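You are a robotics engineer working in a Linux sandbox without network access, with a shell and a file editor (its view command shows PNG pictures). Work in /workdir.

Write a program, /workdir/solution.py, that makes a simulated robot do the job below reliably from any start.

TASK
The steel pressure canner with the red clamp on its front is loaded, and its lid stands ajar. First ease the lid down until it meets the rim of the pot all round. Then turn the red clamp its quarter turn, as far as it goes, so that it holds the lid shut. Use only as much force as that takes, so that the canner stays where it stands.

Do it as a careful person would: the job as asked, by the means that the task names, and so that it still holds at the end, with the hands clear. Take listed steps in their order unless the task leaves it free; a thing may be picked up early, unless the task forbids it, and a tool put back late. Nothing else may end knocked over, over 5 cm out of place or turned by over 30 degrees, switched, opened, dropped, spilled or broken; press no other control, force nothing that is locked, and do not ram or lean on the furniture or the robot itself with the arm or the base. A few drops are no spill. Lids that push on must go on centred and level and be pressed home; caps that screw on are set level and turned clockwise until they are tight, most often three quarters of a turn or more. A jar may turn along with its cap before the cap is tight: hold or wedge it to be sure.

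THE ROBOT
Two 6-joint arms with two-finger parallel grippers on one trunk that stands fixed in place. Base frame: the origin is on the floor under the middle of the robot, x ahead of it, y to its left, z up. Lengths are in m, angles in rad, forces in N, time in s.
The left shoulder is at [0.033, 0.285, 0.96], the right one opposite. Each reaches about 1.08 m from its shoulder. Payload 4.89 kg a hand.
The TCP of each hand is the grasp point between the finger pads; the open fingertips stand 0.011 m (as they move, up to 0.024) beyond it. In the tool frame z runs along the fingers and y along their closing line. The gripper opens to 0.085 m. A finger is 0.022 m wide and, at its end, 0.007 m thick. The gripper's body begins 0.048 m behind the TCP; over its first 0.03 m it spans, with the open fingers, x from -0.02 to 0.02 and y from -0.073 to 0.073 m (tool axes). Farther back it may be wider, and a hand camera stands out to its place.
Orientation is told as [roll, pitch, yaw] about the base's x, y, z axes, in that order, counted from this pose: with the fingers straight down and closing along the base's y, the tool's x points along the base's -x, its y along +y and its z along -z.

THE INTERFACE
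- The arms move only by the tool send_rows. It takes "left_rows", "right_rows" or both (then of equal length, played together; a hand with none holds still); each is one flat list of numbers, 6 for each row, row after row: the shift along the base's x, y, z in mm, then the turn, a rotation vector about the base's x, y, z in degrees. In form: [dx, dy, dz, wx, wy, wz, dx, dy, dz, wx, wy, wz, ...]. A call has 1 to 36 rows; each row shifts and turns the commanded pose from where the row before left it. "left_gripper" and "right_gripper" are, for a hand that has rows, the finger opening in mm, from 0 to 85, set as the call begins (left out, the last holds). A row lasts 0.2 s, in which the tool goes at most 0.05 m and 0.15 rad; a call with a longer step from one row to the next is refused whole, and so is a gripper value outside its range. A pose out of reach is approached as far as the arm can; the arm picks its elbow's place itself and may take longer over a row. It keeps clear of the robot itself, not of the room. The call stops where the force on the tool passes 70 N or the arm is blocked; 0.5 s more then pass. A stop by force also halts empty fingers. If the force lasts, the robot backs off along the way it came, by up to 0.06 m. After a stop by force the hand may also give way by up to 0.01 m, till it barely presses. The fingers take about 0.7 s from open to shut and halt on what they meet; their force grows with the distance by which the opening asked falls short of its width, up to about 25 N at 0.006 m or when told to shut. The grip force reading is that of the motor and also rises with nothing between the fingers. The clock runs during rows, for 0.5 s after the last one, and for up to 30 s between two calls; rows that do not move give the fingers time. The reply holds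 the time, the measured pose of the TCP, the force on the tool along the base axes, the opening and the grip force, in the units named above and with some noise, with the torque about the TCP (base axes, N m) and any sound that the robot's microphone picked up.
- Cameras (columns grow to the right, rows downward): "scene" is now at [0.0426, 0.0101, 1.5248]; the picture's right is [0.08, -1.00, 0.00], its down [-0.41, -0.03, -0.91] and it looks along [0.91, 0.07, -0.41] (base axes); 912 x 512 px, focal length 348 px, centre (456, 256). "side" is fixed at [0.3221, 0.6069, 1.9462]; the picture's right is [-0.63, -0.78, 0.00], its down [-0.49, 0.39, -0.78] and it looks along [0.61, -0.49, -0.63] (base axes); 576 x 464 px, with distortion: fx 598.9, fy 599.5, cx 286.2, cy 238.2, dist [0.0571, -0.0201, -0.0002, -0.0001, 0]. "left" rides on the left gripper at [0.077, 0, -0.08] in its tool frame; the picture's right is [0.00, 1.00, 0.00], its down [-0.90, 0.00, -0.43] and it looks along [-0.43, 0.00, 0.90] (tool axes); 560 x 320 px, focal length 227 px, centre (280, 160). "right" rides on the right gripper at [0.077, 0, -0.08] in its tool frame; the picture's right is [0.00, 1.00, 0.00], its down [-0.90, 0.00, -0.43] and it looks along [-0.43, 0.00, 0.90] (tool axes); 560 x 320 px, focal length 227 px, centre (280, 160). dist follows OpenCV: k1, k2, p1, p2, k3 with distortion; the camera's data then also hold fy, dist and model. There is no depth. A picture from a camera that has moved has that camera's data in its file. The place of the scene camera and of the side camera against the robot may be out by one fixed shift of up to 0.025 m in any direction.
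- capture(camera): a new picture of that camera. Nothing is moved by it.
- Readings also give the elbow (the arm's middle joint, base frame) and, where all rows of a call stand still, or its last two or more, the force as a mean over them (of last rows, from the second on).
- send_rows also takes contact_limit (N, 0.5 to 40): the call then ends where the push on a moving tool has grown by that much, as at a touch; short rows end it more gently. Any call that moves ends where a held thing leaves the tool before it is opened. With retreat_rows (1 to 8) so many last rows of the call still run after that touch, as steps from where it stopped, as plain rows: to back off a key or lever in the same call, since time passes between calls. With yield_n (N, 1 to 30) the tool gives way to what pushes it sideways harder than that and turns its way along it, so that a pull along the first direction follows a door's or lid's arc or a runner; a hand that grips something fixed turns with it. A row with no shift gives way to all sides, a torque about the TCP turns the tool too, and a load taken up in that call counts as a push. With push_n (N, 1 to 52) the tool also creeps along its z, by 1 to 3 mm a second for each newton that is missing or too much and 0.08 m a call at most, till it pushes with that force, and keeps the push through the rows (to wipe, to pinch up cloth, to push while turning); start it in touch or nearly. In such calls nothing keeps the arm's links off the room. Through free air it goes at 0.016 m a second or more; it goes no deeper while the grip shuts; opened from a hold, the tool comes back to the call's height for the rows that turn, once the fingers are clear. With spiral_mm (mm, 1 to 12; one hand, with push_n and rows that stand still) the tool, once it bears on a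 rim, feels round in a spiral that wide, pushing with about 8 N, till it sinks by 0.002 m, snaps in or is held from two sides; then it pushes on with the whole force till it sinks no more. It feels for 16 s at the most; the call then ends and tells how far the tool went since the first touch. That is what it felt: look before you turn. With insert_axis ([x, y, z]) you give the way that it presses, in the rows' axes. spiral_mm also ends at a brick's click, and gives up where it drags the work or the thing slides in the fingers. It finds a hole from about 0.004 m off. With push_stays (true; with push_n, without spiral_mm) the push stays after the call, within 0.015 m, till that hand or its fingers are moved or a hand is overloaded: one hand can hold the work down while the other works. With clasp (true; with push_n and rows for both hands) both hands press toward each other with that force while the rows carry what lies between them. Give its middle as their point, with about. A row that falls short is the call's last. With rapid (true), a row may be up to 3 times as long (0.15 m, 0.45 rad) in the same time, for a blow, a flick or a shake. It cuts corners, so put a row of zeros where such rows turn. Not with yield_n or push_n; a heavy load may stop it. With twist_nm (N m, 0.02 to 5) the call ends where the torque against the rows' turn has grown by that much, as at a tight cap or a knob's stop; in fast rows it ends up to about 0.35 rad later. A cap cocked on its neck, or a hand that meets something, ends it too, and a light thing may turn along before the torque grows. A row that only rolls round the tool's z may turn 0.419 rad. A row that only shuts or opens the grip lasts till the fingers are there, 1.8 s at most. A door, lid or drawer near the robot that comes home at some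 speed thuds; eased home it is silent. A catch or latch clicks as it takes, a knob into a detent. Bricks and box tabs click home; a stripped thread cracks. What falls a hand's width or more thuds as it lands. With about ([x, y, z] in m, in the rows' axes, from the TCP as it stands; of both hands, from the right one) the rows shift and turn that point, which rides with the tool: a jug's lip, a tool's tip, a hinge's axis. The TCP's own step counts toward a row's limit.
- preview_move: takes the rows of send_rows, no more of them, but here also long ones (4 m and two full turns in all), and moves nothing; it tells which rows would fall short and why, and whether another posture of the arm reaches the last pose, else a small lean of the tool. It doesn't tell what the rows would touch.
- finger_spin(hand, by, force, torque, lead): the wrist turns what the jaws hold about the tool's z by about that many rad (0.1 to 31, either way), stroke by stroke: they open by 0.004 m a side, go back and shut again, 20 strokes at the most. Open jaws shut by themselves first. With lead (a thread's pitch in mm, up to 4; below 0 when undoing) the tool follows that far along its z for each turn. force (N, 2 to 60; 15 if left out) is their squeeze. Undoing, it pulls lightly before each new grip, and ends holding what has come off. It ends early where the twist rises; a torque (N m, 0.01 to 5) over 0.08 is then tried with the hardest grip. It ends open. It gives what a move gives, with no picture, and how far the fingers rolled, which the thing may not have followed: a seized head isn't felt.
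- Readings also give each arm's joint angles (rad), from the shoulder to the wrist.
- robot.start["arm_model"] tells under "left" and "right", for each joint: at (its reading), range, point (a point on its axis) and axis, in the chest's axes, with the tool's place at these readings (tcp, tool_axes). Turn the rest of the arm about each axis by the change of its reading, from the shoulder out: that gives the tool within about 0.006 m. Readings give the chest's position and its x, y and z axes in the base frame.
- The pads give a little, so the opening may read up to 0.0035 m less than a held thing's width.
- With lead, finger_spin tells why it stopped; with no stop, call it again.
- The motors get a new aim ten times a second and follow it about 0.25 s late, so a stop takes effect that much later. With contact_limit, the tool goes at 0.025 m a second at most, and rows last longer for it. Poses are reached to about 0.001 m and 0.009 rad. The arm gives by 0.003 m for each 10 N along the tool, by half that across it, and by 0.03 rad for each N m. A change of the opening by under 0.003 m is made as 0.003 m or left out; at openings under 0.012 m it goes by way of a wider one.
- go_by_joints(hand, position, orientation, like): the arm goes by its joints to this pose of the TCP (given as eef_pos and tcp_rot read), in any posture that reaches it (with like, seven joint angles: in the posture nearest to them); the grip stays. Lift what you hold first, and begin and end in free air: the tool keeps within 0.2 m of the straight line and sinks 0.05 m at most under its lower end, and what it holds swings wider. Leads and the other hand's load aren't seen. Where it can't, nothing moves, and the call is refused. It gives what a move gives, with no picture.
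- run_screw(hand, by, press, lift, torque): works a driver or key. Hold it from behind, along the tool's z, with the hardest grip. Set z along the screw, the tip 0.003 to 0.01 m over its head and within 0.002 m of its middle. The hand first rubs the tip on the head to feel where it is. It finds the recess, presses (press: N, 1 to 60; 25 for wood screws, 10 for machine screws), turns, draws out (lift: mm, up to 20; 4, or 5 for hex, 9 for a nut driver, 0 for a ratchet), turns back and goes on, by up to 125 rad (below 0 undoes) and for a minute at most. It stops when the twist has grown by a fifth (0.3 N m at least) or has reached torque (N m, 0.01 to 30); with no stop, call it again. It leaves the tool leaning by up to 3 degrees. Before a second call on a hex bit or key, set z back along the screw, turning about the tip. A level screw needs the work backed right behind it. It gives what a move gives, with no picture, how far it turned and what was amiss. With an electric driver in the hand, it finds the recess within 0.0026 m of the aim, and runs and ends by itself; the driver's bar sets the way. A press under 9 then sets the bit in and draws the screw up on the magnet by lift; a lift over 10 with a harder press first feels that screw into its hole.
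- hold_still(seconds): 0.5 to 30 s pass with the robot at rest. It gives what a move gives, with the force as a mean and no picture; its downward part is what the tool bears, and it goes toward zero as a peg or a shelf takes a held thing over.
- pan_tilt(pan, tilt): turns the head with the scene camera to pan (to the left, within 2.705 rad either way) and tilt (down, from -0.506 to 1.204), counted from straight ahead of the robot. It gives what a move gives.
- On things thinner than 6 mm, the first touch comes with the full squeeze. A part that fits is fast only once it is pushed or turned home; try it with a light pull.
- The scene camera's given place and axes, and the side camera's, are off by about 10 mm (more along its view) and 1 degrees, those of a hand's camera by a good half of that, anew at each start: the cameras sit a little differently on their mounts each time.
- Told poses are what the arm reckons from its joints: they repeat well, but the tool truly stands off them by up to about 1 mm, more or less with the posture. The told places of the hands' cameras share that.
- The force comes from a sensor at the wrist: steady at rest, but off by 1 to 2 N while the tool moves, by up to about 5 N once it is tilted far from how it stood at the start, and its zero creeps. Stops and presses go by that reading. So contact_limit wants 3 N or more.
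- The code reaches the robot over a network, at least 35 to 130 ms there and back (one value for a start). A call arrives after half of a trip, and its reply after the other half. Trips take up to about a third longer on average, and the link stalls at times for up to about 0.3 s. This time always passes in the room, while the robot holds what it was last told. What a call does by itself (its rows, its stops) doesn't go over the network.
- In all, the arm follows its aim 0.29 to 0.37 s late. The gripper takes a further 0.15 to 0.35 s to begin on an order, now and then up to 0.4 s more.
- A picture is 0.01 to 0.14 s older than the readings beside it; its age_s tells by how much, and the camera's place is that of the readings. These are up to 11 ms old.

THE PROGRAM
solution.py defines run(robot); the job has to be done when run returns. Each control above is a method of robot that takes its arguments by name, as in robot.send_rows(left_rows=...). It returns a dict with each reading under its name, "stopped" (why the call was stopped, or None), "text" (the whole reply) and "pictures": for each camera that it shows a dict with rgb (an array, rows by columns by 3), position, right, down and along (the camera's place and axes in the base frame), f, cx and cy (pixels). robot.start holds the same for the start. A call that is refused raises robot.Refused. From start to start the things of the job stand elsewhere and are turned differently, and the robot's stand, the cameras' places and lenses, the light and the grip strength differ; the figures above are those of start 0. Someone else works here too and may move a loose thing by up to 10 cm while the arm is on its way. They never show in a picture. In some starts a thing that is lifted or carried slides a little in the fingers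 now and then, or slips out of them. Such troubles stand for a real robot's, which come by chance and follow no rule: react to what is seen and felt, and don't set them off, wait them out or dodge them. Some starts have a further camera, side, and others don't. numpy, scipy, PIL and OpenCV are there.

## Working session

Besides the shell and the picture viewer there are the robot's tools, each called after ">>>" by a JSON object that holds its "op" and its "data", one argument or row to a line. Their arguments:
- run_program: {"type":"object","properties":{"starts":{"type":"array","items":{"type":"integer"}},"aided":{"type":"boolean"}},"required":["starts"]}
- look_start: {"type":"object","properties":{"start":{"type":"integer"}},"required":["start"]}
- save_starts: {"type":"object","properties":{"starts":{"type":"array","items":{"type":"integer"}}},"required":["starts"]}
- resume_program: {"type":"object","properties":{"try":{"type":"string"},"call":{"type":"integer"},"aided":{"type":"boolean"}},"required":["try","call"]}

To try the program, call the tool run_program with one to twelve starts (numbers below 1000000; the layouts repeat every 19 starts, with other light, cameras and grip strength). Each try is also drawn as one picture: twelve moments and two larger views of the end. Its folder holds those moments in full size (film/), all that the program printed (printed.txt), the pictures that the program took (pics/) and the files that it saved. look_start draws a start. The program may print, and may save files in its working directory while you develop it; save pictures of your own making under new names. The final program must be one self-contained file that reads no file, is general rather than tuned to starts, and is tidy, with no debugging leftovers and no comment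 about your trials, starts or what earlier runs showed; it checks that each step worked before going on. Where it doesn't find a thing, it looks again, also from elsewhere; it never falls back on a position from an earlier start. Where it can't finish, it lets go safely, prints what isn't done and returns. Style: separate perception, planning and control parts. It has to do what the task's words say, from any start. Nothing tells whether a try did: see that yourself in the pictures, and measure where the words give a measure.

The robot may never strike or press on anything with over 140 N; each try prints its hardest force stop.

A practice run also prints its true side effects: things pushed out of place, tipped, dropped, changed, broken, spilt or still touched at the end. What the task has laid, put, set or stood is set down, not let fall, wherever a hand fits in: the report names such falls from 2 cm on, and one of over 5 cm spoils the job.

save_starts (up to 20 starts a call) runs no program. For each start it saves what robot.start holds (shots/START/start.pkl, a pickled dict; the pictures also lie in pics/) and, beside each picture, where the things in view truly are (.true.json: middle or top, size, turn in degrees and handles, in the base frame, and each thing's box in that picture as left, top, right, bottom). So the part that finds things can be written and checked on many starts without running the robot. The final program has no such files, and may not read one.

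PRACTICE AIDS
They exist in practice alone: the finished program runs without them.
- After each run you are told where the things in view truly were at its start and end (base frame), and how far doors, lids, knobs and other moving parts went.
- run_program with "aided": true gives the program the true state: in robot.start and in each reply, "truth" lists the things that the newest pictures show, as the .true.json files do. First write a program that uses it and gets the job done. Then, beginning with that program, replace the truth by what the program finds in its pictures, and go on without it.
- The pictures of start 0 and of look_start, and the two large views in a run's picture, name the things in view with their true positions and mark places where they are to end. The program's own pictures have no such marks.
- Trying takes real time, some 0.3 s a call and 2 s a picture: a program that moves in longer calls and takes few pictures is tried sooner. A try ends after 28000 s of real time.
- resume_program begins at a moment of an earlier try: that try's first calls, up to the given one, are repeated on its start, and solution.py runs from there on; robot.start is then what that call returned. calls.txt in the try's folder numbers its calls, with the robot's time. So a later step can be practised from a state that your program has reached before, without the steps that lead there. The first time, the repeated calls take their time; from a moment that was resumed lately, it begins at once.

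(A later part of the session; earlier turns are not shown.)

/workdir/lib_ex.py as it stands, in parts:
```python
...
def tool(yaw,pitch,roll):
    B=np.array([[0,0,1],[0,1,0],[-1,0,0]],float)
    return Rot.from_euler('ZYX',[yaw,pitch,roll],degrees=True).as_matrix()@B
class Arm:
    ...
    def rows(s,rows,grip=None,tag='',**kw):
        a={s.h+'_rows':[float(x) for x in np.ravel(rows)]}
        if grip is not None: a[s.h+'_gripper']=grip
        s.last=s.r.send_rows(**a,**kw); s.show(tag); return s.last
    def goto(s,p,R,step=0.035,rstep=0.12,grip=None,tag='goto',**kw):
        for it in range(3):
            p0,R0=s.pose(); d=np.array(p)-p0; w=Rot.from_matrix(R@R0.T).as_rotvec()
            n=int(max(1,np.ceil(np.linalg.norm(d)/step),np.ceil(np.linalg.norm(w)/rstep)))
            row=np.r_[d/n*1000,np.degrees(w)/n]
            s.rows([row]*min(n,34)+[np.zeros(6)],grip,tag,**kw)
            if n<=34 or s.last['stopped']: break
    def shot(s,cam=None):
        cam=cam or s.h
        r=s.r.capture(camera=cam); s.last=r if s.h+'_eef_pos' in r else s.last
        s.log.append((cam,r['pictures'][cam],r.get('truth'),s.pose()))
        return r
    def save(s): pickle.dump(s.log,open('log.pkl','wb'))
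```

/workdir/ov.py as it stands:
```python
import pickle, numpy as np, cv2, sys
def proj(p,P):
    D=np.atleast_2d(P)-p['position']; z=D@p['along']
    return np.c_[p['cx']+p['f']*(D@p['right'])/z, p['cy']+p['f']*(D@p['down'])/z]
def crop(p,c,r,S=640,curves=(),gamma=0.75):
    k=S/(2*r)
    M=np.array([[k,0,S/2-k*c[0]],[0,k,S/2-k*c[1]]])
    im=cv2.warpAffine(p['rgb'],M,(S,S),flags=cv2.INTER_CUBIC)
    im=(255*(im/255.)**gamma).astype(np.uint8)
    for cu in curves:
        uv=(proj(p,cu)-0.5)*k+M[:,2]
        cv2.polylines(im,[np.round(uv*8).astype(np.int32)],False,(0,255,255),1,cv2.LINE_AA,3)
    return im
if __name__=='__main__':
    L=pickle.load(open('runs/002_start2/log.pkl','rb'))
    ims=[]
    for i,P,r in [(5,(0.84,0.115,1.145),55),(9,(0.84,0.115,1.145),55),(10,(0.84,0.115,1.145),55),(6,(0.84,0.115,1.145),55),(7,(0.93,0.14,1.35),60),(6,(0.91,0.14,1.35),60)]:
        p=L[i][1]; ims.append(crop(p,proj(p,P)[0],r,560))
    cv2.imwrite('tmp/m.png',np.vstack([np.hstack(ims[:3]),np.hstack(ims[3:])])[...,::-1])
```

View /workdir/tmp/m.png

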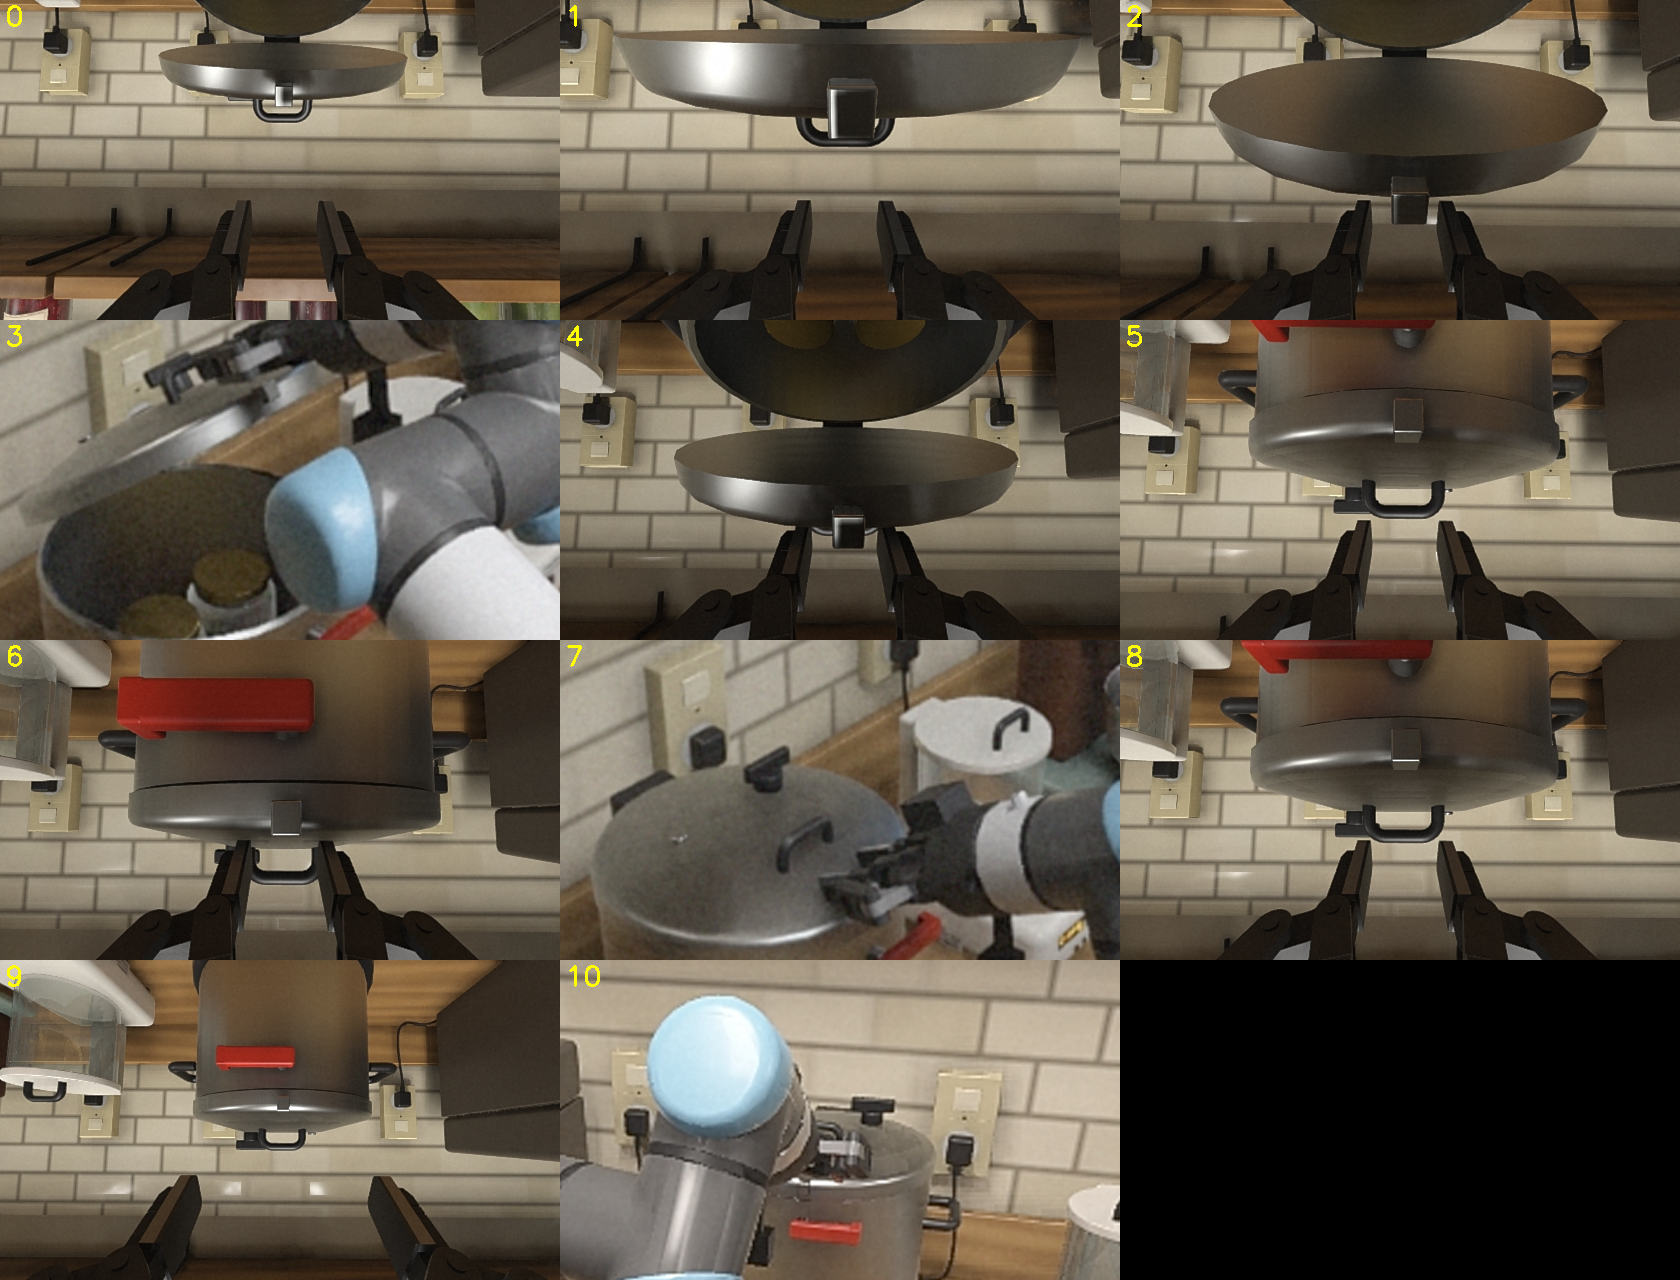

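```bash
cd /workdir; cat lib_ex.py > solution.py; cat >> solution.py <<'E'
def run(robot):
    a=Arm(robot)
    H=np.array([1.12,0.14,1.195])
    def lid(ang,r,h):
        t=np.radians(ang); return H+r*np.array([-np.cos(t),0,np.sin(t)])+h*np.array([np.sin(t),0,np.cos(t)])
    a.goto((0.74,0.14,1.42),tool(0,30,0),grip=36)
    a.goto((0.85,0.14,1.43),tool(0,30,0))
    a.goto(lid(35,0.262,0.04),tool(0,30,0))
    a.goto(lid(28,0.262,0.028),tool(0,30,0),step=0.004)
    a.goto(lid(22,0.262,0.028),tool(0,30,0),step=0.004)
    a.goto(lid(24,0.27,0.06),tool(0,38,0),step=0.01)
    a.goto(lid(24,0.29,0.07),tool(0,38,0),step=0.01,grip=85); a.shot()
    a.goto(lid(24,0.24,0.048),tool(0,38,0),step=0.01,contact_limit=4); a.shot()
    a.goto(lid(24,0.207,0.04),tool(0,38,0),step=0.01,contact_limit=4); a.shot(); a.shot('side'); print(a.last['left_joint angles'])
    for g in [70,64,60,56,52,48]:
        a.rows([np.zeros(6)]*3,grip=g,tag='g%d'%g)
    a.shot()
    for ang in [21,18,15,12,9,6,4,2,1,0,-1,-2,-3]:
        a.goto(lid(ang,0.207,0.04),tool(0,38,0),step=0.003,tag='a%d'%ang,contact_limit=8)
        if a.last['stopped']: print(a.last['text']); break
    a.shot(); a.shot('side')
    a.rows([np.zeros(6)]*5,grip=85,tag='open')
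    a.goto((0.80,0.14,1.33),tool(0,38,0)); a.shot()
    P=np.array([0.84,0.14,1.145])
    def lev(ang,r,x):
        t=np.radians(ang); return np.array([x,P[1]-r*np.sin(t),P[2]+r*np.cos(t)])
    a.goto(lev(90,0.045,0.72),tool(0,0,90),grip=40); a.shot()
    a.goto(lev(90,0.045,0.79),tool(0,0,90)); a.shot()
    a.goto(lev(90,0.045,0.82),tool(0,0,90),step=0.005,contact_limit=4); a.shot()
    a.rows([np.zeros(6)]*4,grip=24,tag='cage')
    for ang in [85,80,70,60,50,40,30,20,15,10,5,2,0,-2,-4,-6,-8,-10,-12]:
        a.goto(lev(ang,0.045,0.82),tool(0,0,ang),step=0.003,rstep=0.06,tag='l%d'%ang,contact_limit=12)
        if ang in (50,10): a.shot()
        if a.last['stopped']: print(a.last['text']); break
    a.shot(); a.shot('side')
    a.rows([np.zeros(6)]*5,grip=50,tag='open')
    a.goto((0.74,0.14,1.19),tool(0,0,0)); a.shot()
    a.goto((0.74,0.14,1.25),tool(0,30,0),grip=85); a.shot()
    a.save()
E
```

```text
(no output)
```

>>> {"op": "run_program", "data": {
  "starts": [2],
  "aided": true
}}

```text
start 2: the program ran to its end; ended at 92 s after 72 calls; force stops 0; side effects: none; picture: runs/004_start2/film.png
truly, at the start (base frame, m): pressure canner lid middle [1.001, 0.14, 1.27], turned to 35.0 degrees (shut 0.0, open 100.0); canner lid clamp middle [0.839, 0.114, 1.145], turned to 90.0 degrees (shut 0.0, open 90.0); pressure canner middle [0.976, 0.14, 1.053], turned -90.0 degrees; apple chips jar middle [0.71, -0.24, 0.971], turned -90.0 degrees; morels jar middle [0.71, -0.35, 0.971], turned -90.0 degrees; stand mixer dial middle [0.849, -0.55, 1.179], turned to 0.0 degrees (shut 0.0, open 180.0); jar vacuum sealer seal button middle [0.86, -0.255, 0.958], slid to -0.0 (shut 0.0, open 0.002)
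truly, at the end (base frame, m): pressure canner lid middle [0.979, 0.14, 1.188], turned to -0.0 degrees (shut 0.0, open 100.0); canner lid clamp middle [0.839, 0.14, 1.171], turned to 0.0 degrees (shut 0.0, open 90.0); pressure canner middle [0.976, 0.14, 1.053], turned -90.0 degrees; canner steam valve middle [1.01, 0.09, 1.224], turned to 0.0 degrees (shut 0.0, open 90.0); pressure canner can button middle [0.83, 0.09, 0.962], slid to -0.0 (shut 0.0, open 0.002); apple chips jar middle [0.71, -0.24, 0.971], turned -90.0 degrees; morels jar middle [0.71, -0.35, 0.971], turned -90.0 degrees; apple ring middle [0.71, 0.28, 0.918], turned 180.0 degrees; apple ring middle [0.71, 0.355, 0.918], turned 180.0 degrees; stand mixer dial middle [0.849, -0.55, 1.179], turned to 0.0 degrees (shut 0.0, open 180.0); jar vacuum sealer seal button middle [0.86, -0.255, 0.958], slid to -0.0 (shut 0.0, open 0.002); apple ring middle [0.71, 0.43, 0.918], turned 180.0 degrees; jar vacuum sealer lid middle [0.998, -0.21, 1.134], turned to -0.0 degrees (shut 0.0, open 100.0)
truly, parts that move: pressure canner lid turns from 0 (shut) to 100 (open) degrees: 35 at the start, -0 to 35 on the way, -0 at the end; canner lid clamp turns from 0 (shut) to 90 (open) degrees: 90 at the start, -0 to 90 on the way, 0 at the end; stand mixer dial turns from 0 (shut) to 180 (open) degrees: 0 at the start, 0 to 0 on the way, 0 at the end; jar vacuum sealer seal button slides from 0 (shut) to 2 (open) mm: -0 at the start, -0 to -0 on the way, -0 at the end; canner steam valve turns from 0 (shut) to 90 (open) degrees: 0 at the start, 0 to 0 on the way, 0 at the end; pressure canner can button slides from 0 (shut) to 2 (open) mm: -0 at the start, -0 to -0 on the way, -0 at the end; jar vacuum sealer lid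 turns from 0 (shut) to 100 (open) degrees: -0 at the start, -0 to -0 on the way, -0 at the end; canning tool top drawer slides from 0 (shut) to 404 (open) mm: 0 at the start, 0 to 0 on the way, 0 at the end
 1.053]] []
l30 71.2 [0.8195, 0.1179, 1.1848] [1.564, -1.052, -1.571] F [-0.9, -1.5, 6.4] T [-0.06, 1.06, -0.16] w 0.0243 1.3 None [-0.0, 32.9, [0.976, 0.14, 1.053]] []
l20 72.7 [0.8195, 0.1234, 1.1872] [1.579, -1.216, -1.579] F [-2.5, -1.7, 6.5] T [-0.04, 1.09, -0.22] w 0.0243 0.6 None [-0.0, 24.7, [0.976, 0.14, 1.053]] []
l15 74.0 [0.8198, 0.1275, 1.189] [1.572, -1.309, -1.571] F [-3.1, -1.9, 6.2] T [-0.04, 1.01, -0.27] w 0.0243 0.6 None [-0.0, 18.8, [0.976, 0.14, 1.053]] []
l10 75.2 [0.8198, 0.1338, 1.1895] [1.585, -1.396, -1.585] F [-3.4, -0.9, 7.2] T [-0.01, 1.09, -0.24] w 0.0243 0.8 None [-0.0, 11.9, [0.976, 0.14, 1.053]] []
l5 76.5 [0.8214, 0.1361, 1.1889] [1.531, -1.482, -1.531] F [1.0, 0.9, 6.0] T [-0.05, 1.08, -0.26] w 0.0243 0.2 None [-0.0, 8.8, [0.976, 0.14, 1.053]] []
l2 77.6 [0.8204, 0.1388, 1.1902] [1.616, -1.541, -1.618] F [1.2, 0.9, 7.0] T [-0.05, 1.12, -0.24] w 0.0243 0.3 None [-0.0, 5.3, [0.976, 0.14, 1.053]] []
l0 78.6 [0.8203, 0.1393, 1.1901] [1.312, -1.569, -1.307] F [1.9, -1.2, 7.3] T [-0.05, 1.1, -0.14] w 0.0243 1.5 None [-0.0, 4.3, [0.976, 0.14, 1.053]] []
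l-2 79.7 [0.8197, 0.1419, 1.1902] [-1.552, -1.533, 1.546] F [1.7, -0.5, 6.9] T [-0.05, 1.05, -0.19] w 0.0243 0.9 None [-0.0, 1.3, [0.976, 0.14, 1.053]] []
l-4 80.7 [0.8193, 0.143, 1.1898] [-1.529, -1.506, 1.532] F [1.5, -0.4, 7.6] T [-0.03, 1.12, -0.35] w 0.0243 1.3 None [-0.0, -0.0, [0.976, 0.14, 1.053]] []
l-6 81.8 [0.8194, 0.1429, 1.1894] [-1.548, -1.467, 1.544] F [0.3, -3.6, 6.8] T [0.01, 1.12, -0.34] w 0.0248 2.6 None [-0.0, -0.0, [0.976, 0.14, 1.053]] []
l-8 83.0 [0.8197, 0.1431, 1.1889] [-1.557, -1.431, 1.548] F [-2.6, -10.0, 5.7] T [0.12, 1.26, -0.5] w 0.0257 6.0 None [-0.0, -0.0, [0.976, 0.14, 1.053]] []
l-10 84.9 [0.8198, 0.1435, 1.1885] [-1.574, -1.407, 1.566] F [-1.8, -19.8, 4.7] T [0.25, 1.23, -0.62] w 0.0273 10.5 None [-0.0, -0.0, [0.976, 0.14, 1.053]] []
l-12 86.2 [0.8197, 0.1488, 1.1897] [-1.571, -1.361, 1.566] F [0.0, -23.9, 6.6] T [0.28, 1.08, -0.68] w 0.0281 12.3 None [-0.0, -0.0, [0.976, 0.143, 1.055]] []
open 88.9 [0.8195, 0.1417, 1.1882] [-1.553, -1.372, 1.531] F [0.8, 2.3, 7.2] T [-0.05, 1.12, -0.28] w 0.0505 0.0 None [-0.0, 0.0, [0.976, 0.14, 1.053]] []
goto 90.3 [0.7416, 0.1576, 1.1926] [-0.346, -1.567, 0.342] F [1.3, 2.0, 7.1] T [-0.06, 1.09, -0.26] w 0.0505 0.0 None [-0.0, 0.0, [0.976, 0.14, 1.053]] []
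goto 92.2 [0.7403, 0.1396, 1.2496] [0.01, -1.051, -0.007] F [1.2, 2.0, 5.1] T [-0.18, 0.81, -0.2] w 0.0853 0.0 None [-0.0, 0.0, [0.976, 0.14, 1.053]] []
```

```bash
cd /workdir; sed -e "s/, \[0.976, 0.14, 1.053\]//" runs/004_start2/printed.txt | cut -c1-190 | grep -v "^right\|^chest\|^head" | head -62
cat > mont.py <<'E'
import pickle, numpy as np, cv2, sys
from ov import *
L=pickle.load(open(sys.argv[1]+'/log.pkl','rb'))
sel=[int(x) for x in sys.argv[2:]] or list(range(min(12,len(L))))
ims=[]
for i in sel:
    c,p,t,ps=L[i]
    im=p['rgb'].copy()
    if c!='left':
        im=cv2.resize(crop(p,proj(p,(0.9,0.14,1.25))[0],120,560),(560,560))[120:440].copy()
    cv2.putText(im,str(i),(5,25),0,0.9,(255,255,0),2)
    ims.append(im)
ims+=[ims[0]*0]*(-len(ims)%3)
m=np.vstack([np.hstack(ims[r*3:r*3+3]) for r in range(len(ims)//3)])
cv2.imwrite('tmp/m.png',m[...,::-1])
E
python3 mont.py runs/004_start2 0 2 3 4 5 6 10 11 12 13 14 15
```

```text
goto 3.5 [0.7403, 0.1397, 1.4201] [0.004, -1.046, -0.004] F [0.0, 1.9, 4.9] T [-0.18, 0.7, -0.2] w 0.0356 0.0 None [35.0, 90.0] []
goto 5.1 [0.8502, 0.1409, 1.4307] [-0.007, -1.05, 0.009] F [0.1, 2.5, 5.4] T [-0.22, 0.75, -0.28] w 0.0356 0.0 None [35.0, 90.0] []
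goto 6.6 [0.9287, 0.1395, 1.3774] [0.002, -1.046, -0.004] F [0.8, 1.8, 4.9] T [-0.16, 0.77, -0.18] w 0.0356 0.0 None [35.0, 90.0] []
goto 9.6 [0.9021, 0.1395, 1.3423] [0.002, -1.046, -0.004] F [0.7, 2.0, 5.4] T [-0.18, 0.78, -0.19] w 0.0356 0.0 None [30.9, 90.0] []
goto 11.9 [0.8868, 0.1403, 1.3195] [0.002, -1.046, -0.004] F [0.9, 0.9, 6.0] T [-0.11, 0.9, -0.07] w 0.0356 0.0 None [24.5, 90.0] []
goto 13.8 [0.8984, 0.1399, 1.3591] [-0.007, -0.913, 0.012] F [0.6, 1.3, 4.4] T [-0.16, 0.63, -0.12] w 0.0356 0.2 None [24.5, 90.0] []
goto 15.2 [0.8828, 0.1391, 1.3764] [0.002, -0.906, -0.002] F [0.8, 1.5, 4.9] T [-0.17, 0.68, -0.14] w 0.0848 0.1 None [24.5, 90.0] []
goto 18.3 [0.9202, 0.1413, 1.3371] [0.002, -0.906, -0.002] F [-0.3, 1.2, 5.4] T [-0.14, 0.67, -0.09] w 0.0848 0.1 None [24.5, 90.0] []
goto 20.6 [0.9473, 0.1398, 1.3156] [0.002, -0.906, -0.002] F [0.4, 2.0, 4.2] T [-0.21, 0.59, -0.17] w 0.0848 0.1 None [24.5, 90.0] []
[0.202, 0.812, 0.0, 0.41, 2.117, 1.73, 0.124]
g70 22.4 [0.9473, 0.1398, 1.3157] [0.002, -0.906, -0.002] F [0.6, 1.9, 4.5] T [-0.2, 0.63, -0.17] w 0.0699 0.0 None [24.5, 90.0] []
g64 23.9 [0.9473, 0.1398, 1.3157] [0.002, -0.906, -0.002] F [0.5, 1.8, 4.2] T [-0.2, 0.6, -0.15] w 0.064 0.1 None [24.5, 90.0] []
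g60 25.1 [0.9473, 0.1399, 1.3157] [0.002, -0.906, -0.002] F [0.4, 1.9, 4.2] T [-0.21, 0.59, -0.17] w 0.0599 0.1 None [24.5, 90.0] []
g56 26.4 [0.9472, 0.1398, 1.3156] [0.002, -0.906, -0.002] F [0.4, 1.8, 4.3] T [-0.01, 0.61, 0.06] w 0.0581 17.4 None [24.5, 90.0] []
g52 27.6 [0.9472, 0.1398, 1.3154] [0.005, -0.906, -0.005] F [1.0, 0.2, 4.0] T [-0.12, 0.56, -0.16] w 0.0581 27.0 None [24.4, 90.0] []
g48 28.9 [0.9471, 0.1398, 1.3152] [0.004, -0.909, -0.003] F [-0.7, 2.8, 4.2] T [-0.53, 0.61, -0.51] w 0.0581 33.8 None [24.3, 90.0] []
a21 30.8 [0.9418, 0.1397, 1.3061] [0.004, -0.909, -0.005] F [2.5, 1.2, 5.3] T [-0.11, 0.71, 0.11] w 0.0581 34.7 None [21.3, 90.0] []
a18 32.4 [0.9367, 0.1398, 1.2959] [-0.002, -0.906, -0.004] F [5.5, -0.3, 5.4] T [-0.07, 0.66, -0.23] w 0.0581 34.9 None [18.0, 90.0] []
a15 34.0 [0.9322, 0.1398, 1.2858] [-0.002, -0.909, 0.0] F [10.5, -1.8, 5.0] T [-0.31, 0.58, -0.49] w 0.0581 34.4 None [15.0, 90.0] []
a12 35.7 [0.9276, 0.1398, 1.2747] [-0.002, -0.909, 0.002] F [15.8, -4.4, 5.0] T [-0.07, 0.45, -0.18] w 0.0581 34.4 None [11.4, 90.0] []
a9 37.4 [0.9231, 0.1399, 1.2659] [-0.003, -0.911, 0.003] F [19.7, -6.9, 4.4] T [-0.08, 0.32, -0.05] w 0.0583 34.2 None [8.8, 90.0, [0.976, 0.14, 1.054]] []
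a6 39.0 [0.9185, 0.1399, 1.2574] [-0.003, -0.913, 0.005] F [20.1, -6.0, 5.4] T [-0.19, 0.4, -0.23] w 0.0583 34.4 None [6.2, 90.0, [0.975, 0.14, 1.054]] []
a4 40.5 [0.9162, 0.1399, 1.2495] [-0.003, -0.902, 0.004] F [20.4, -6.7, 4.6] T [-0.28, 0.26, -0.15] w 0.0583 34.1 None [3.9, 90.0, [0.975, 0.14, 1.055]] []
a2 41.9 [0.9145, 0.1398, 1.2431] [-0.002, -0.911, 0.002] F [21.4, -7.2, 4.8] T [-0.35, 0.32, -0.09] w 0.0583 35.0 None [1.9, 90.0, [0.975, 0.14, 1.055]] []
a1 43.2 [0.9136, 0.1397, 1.2379] [0.002, -0.911, -0.002] F [22.0, -7.1, 4.8] T [-0.27, 0.34, -0.07] w 0.0583 34.6 None [0.5, 90.0, [0.974, 0.14, 1.055]] []
a0 44.2 [0.9128, 0.1398, 1.2366] [0.002, -0.903, -0.002] F [22.3, -6.4, 5.5] T [-0.28, 0.43, -0.21] w 0.0583 34.7 None [-0.0, 90.0, [0.974, 0.14, 1.055]] []
a-1 45.5 [0.9118, 0.14, 1.2362] [0.0, -0.92, -0.002] F [22.6, -8.7, 11.2] T [-0.08, 0.32, -0.07] w 0.0583 34.3 None [-0.0, 90.0, [0.974, 0.14, 1.055]] []
a-2 46.9 [0.9145, 0.1401, 1.2341] [-0.005, -0.925, 0.014] F [12.2, -1.9, 6.0] T [0.0, 0.43, -0.07] w 0.0589 35.0 stopped in row 4 (left hand): the force on the tool changed by as much as was
clock: 46.9
left_eef_pos: [0.9145, 0.1401, 1.2341]
left_tcp_rot: [-0.005, -0.925, 0.014]
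left_wrist_force: [12.2, -1.9, 6.0]
left_wrist_torque: [0.0, 0.43, -0.07]
left_gripper_width: 0.0589
left_grasp_force: 35.0
left_joint angles: [0.215, 0.635, 0.0, 0.937, 2.487, 1.747, 0.14]
left_elbow: [0.305, 0.3589, 1.302]
left joints allow a turn about the tool's z of: [3.142, -2.793]
stopped in row 4 (left hand): the force on the tool changed by as much as was asked; the commanded pose now lies on the row's line, as far along as the tool got
open 49.9 [0.9145, 0.1401, 1.234] [-0.005, -0.925, 0.012] F [0.0, 2.1, 4.9] T [-0.24, 0.65, -0.21] w 0.0853 0.1 None [-0.0, 90.0] []
goto 51.7 [0.7959, 0.1404, 1.3313] [-0.009, -0.904, 0.003] F [0.3, 1.4, 4.9] T [-0.15, 0.67, -0.13] w 0.0853 0.0 None [-0.0, 90.0] []
goto 55.6 [0.7198, 0.0956, 1.1456] [1.574, 0.004, -1.561] F [0.3, 1.9, 7.0] T [-0.07, 1.11, -0.23] w 0.04 0.1 None [-0.0, 90.0] []
goto 57.1 [0.7896, 0.0952, 1.145] [1.573, -0.004, -1.578] F [-0.1, 2.0, 7.5] T [-0.07, 1.15, -0.25] w 0.04 0.1 None [-0.0, 90.0] []
goto 59.5 [0.8199, 0.0952, 1.1447] [1.571, -0.004, -1.569] F [0.6, 1.9, 7.2] T [-0.08, 1.11, -0.24] w 0.04 0.1 None [-0.0, 90.0] []
cage 61.4 [0.8199, 0.0952, 1.1448] [1.569, 0.005, -1.569] F [0.7, 2.1, 7.0] T [-0.08, 1.08, -0.28] w 0.024 0.0 None [-0.0, 90.0] []
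l85 62.7 [0.82, 0.0951, 1.1484] [1.565, -0.087, -1.569] F [0.7, 2.3, 4.5] T [-0.05, 1.1, -0.22] w 0.0243 1.4 None [-0.0, 89.1] []
l80 63.9 [0.8199, 0.0955, 1.1533] [1.576, -0.176, -1.569] F [0.7, 2.6, 5.2] T [-0.04, 1.11, -0.26] w 0.0243 0.9 None [-0.0, 83.0] []
l70 65.4 [0.8201, 0.0975, 1.1598] [1.571, -0.351, -1.576] F [0.0, 2.4, 6.1] T [-0.04, 1.11, -0.29] w 0.024 0.1 None [-0.0, 73.8] []
l60 66.8 [0.8199, 0.1011, 1.1683] [1.576, -0.526, -1.571] F [0.7, 1.6, 5.6] T [-0.06, 1.01, -0.22] w 0.0243 0.0 None [-0.0, 62.6] []
l50 68.3 [0.8196, 0.1053, 1.1737] [1.559, -0.698, -1.565] F [0.3, -0.1, 5.0] T [-0.06, 1.06, -0.23] w 0.0243 0.9 None [-0.0, 54.0] []
l40 69.8 [0.8199, 0.111, 1.1788] [1.581, -0.871, -1.574] F [0.2, 1.1, 5.8] T [-0.06, 1.08, -0.28] w 0.0243 1.0 None [-0.0, 43.8] []
l30 71.2 [0.8195, 0.1179, 1.1848] [1.564, -1.052, -1.571] F [-0.9, -1.5, 6.4] T [-0.06, 1.06, -0.16] w 0.0243 1.3 None [-0.0, 32.9] []
l20 72.7 [0.8195, 0.1234, 1.1872] [1.579, -1.216, -1.579] F [-2.5, -1.7, 6.5] T [-0.04, 1.09, -0.22] w 0.0243 0.6 None [-0.0, 24.7] []
l15 74.0 [0.8198, 0.1275, 1.189] [1.572, -1.309, -1.571] F [-3.1, -1.9, 6.2] T [-0.04, 1.01, -0.27] w 0.0243 0.6 None [-0.0, 18.8] []
l10 75.2 [0.8198, 0.1338, 1.1895] [1.585, -1.396, -1.585] F [-3.4, -0.9, 7.2] T [-0.01, 1.09, -0.24] w 0.0243 0.8 None [-0.0, 11.9] []
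l5 76.5 [0.8214, 0.1361, 1.1889] [1.531, -1.482, -1.531] F [1.0, 0.9, 6.0] T [-0.05, 1.08, -0.26] w 0.0243 0.2 None [-0.0, 8.8] []
l2 77.6 [0.8204, 0.1388, 1.1902] [1.616, -1.541, -1.618] F [1.2, 0.9, 7.0] T [-0.05, 1.12, -0.24] w 0.0243 0.3 None [-0.0, 5.3] []
l0 78.6 [0.8203, 0.1393, 1.1901] [1.312, -1.569, -1.307] F [1.9, -1.2, 7.3] T [-0.05, 1.1, -0.14] w 0.0243 1.5 None [-0.0, 4.3] []
l-2 79.7 [0.8197, 0.1419, 1.1902] [-1.552, -1.533, 1.546] F [1.7, -0.5, 6.9] T [-0.05, 1.05, -0.19] w 0.0243 0.9 None [-0.0, 1.3] []
l-4 80.7 [0.8193, 0.143, 1.1898] [-1.529, -1.506, 1.532] F [1.5, -0.4, 7.6] T [-0.03, 1.12, -0.35] w 0.0243 1.3 None [-0.0, -0.0] []
l-6 81.8 [0.8194, 0.1429, 1.1894] [-1.548, -1.467, 1.544] F [0.3, -3.6, 6.8] T [0.01, 1.12, -0.34] w 0.0248 2.6 None [-0.0, -0.0] []
l-8 83.0 [0.8197, 0.1431, 1.1889] [-1.557, -1.431, 1.548] F [-2.6, -10.0, 5.7] T [0.12, 1.26, -0.5] w 0.0257 6.0 None [-0.0, -0.0] []
```

View /workdir/tmp/m.png

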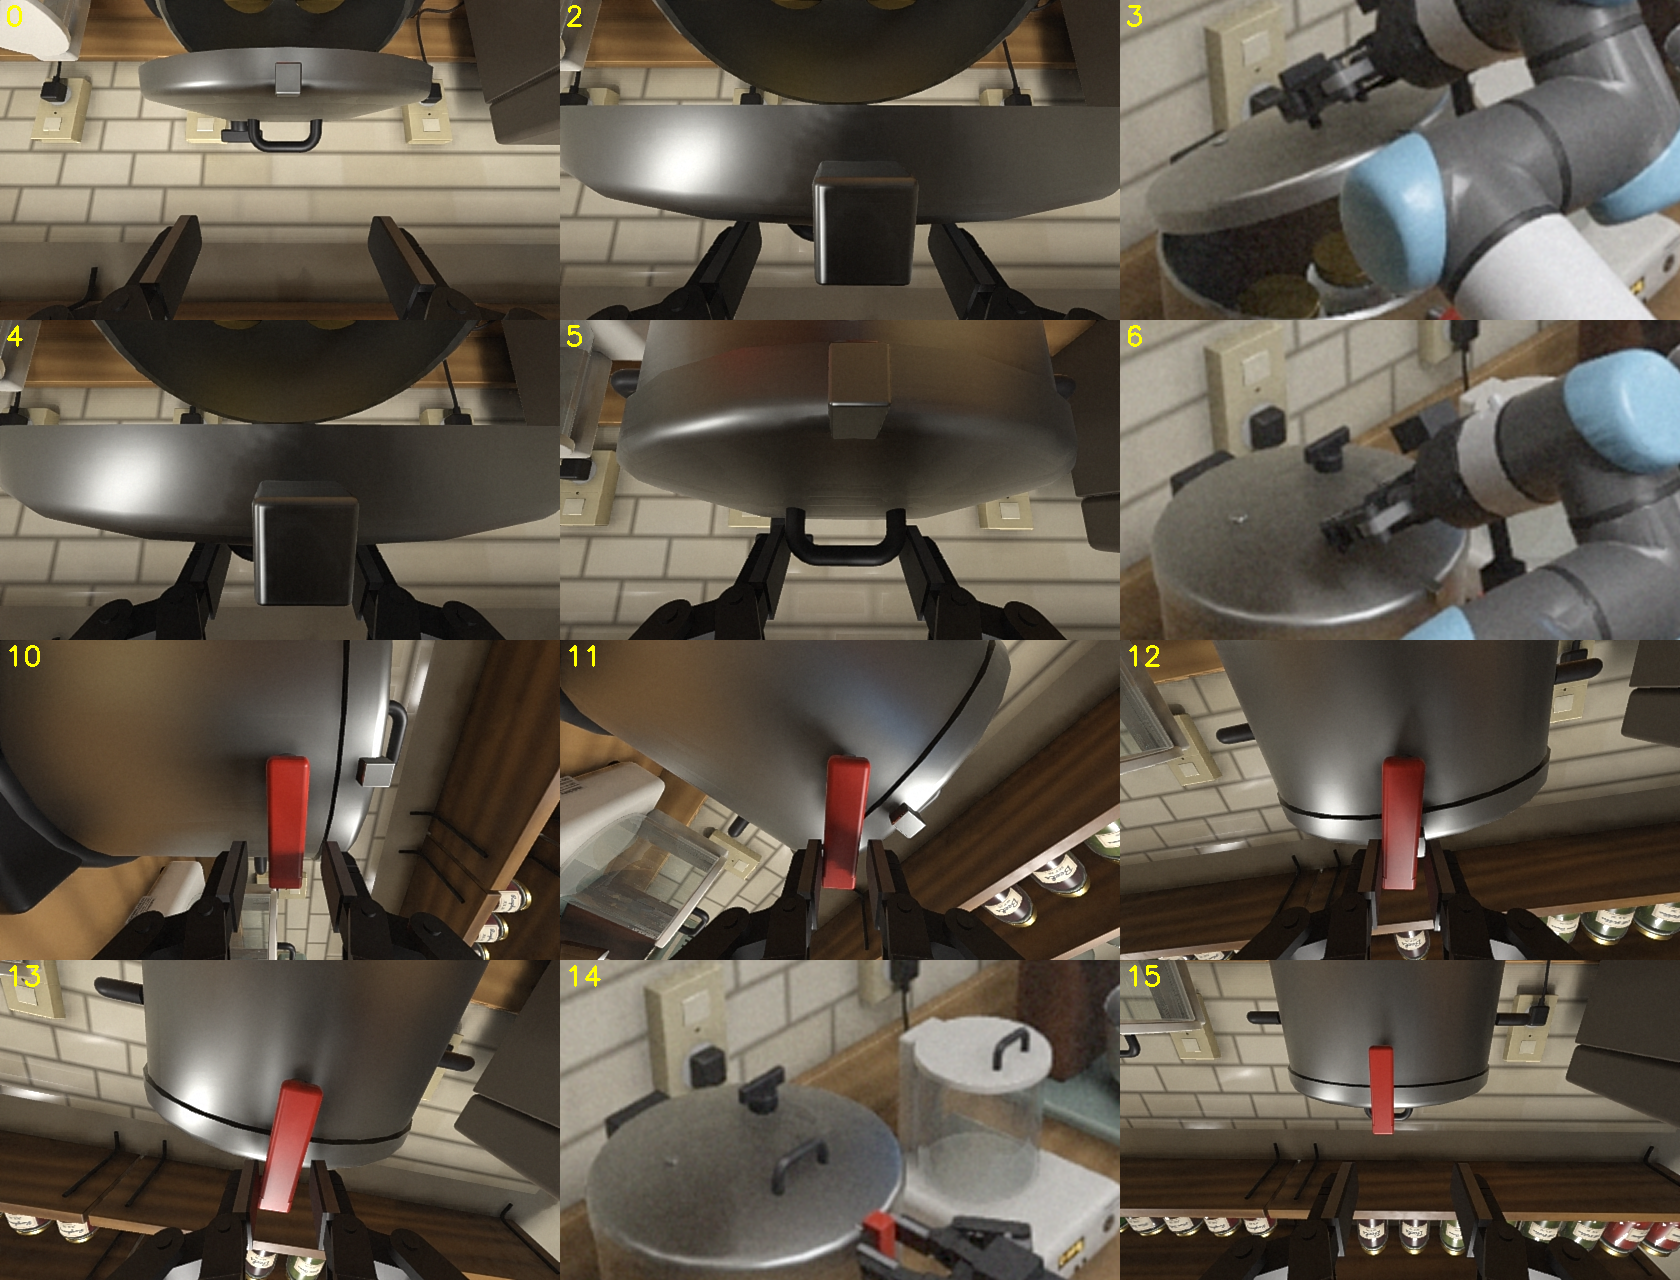

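```bash
cd /workdir; cat lib_ex.py > solution.py; cat >> solution.py <<'E'
def run(robot):
    a=Arm(robot)
    T={t['name']:t for t in robot.start['truth']}
    L=T['pressure canner lid']; H=np.array(L['pivot']); C=np.array(T['canner lid clamp']['pivot'])
    yaw=np.degrees(np.arctan2(H[1]-C[1],H[0]-C[0])); Z=Rot.from_euler('z',yaw,degrees=True).as_matrix(); A=L['now']
    def lid(ang,r,h,y=0):
        t=np.radians(ang); return H+Z@(r*np.array([-np.cos(t),0,np.sin(t)])+h*np.array([np.sin(t),0,np.cos(t)])+[0,y,0])
    def rel(x,y,z): return C+Z@np.array([x,y,z])
    for p,o in [((-0.22,0,0.14),(0,30,0)),((-0.11,0.05,0.11),(-10,25,0)),((-0.12,-0.03,0.14),(0,15,60)),((-0.12,0.0,0.14),(5,15,-60)),((-0.12,0,0.24),(0,45,0))]:
        a.goto(rel(*p),tool(yaw+o[0],o[1],o[2])); a.shot()
    a.goto(lid(A,0.34,0.016),tool(yaw,A-5,0),grip=36); a.shot()
    a.goto(lid(A,0.295,0.014),tool(yaw,A-5,0),step=0.005,contact_limit=4); a.shot()
    a.rows([np.zeros(6)]*6,grip=0,tag='pinch'); a.shot()
    a.rows([np.zeros(6)]*6,grip=36,tag='open')
    a.goto(lid(A,0.34,0.016),tool(yaw,A-5,0))
    a.goto(lid(A,0.32,0.06),tool(yaw,28,0))
    a.goto(lid(A,0.262,0.045),tool(yaw,28,0))
    a.goto(lid(27,0.262,0.028),tool(yaw,28,0),step=0.004)
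    for ang in [22,20,19,18,17,16,15,14,13,12]:
        a.goto(lid(ang,0.262,0.028),tool(yaw,28,0),step=0.002,tag='a%d'%ang)
        r=a.rows([np.zeros(6)]*12,tag='wait')
        extra=[x for x in r['text'].split('\n') if not x.startswith(('left','right','chest','head','clock'))]
        print(extra, [k for k in r if not k.startswith(('left','right','chest','head','clock'))])
        if [t for t in r['truth'] if t['name']=='pressure canner lid'][0]['now']<1: break
    a.goto(rel(-0.11,0,0.11),tool(yaw,30,0),grip=85); a.shot()
    a.save()
E
sed -i "s/\[x for x in l\['text'\].split('\\\\n') if 'sound' in x or 'hear' in x or 'mic' in x\]/[x for x in l['text'].split('\\\\n') if not x.startswith(('left','right','chest','head','clock'))]/" lib_ex.py solution.py; grep -n "print(tag" solution.py
```

```text
15:        print(tag,l['clock'],l[h+'_eef_pos'],l[h+'_tcp_rot'],'F',l[h+'_wrist_force'],'T',l[h+'_wrist_torque'],'w',l[h+'_gripper_width'],l[h+'_grasp_force'],l['stopped'],tr,[x for x in l['text'].split('\n') if not x.startswith(('left','right','chest','head','clock'))])
```

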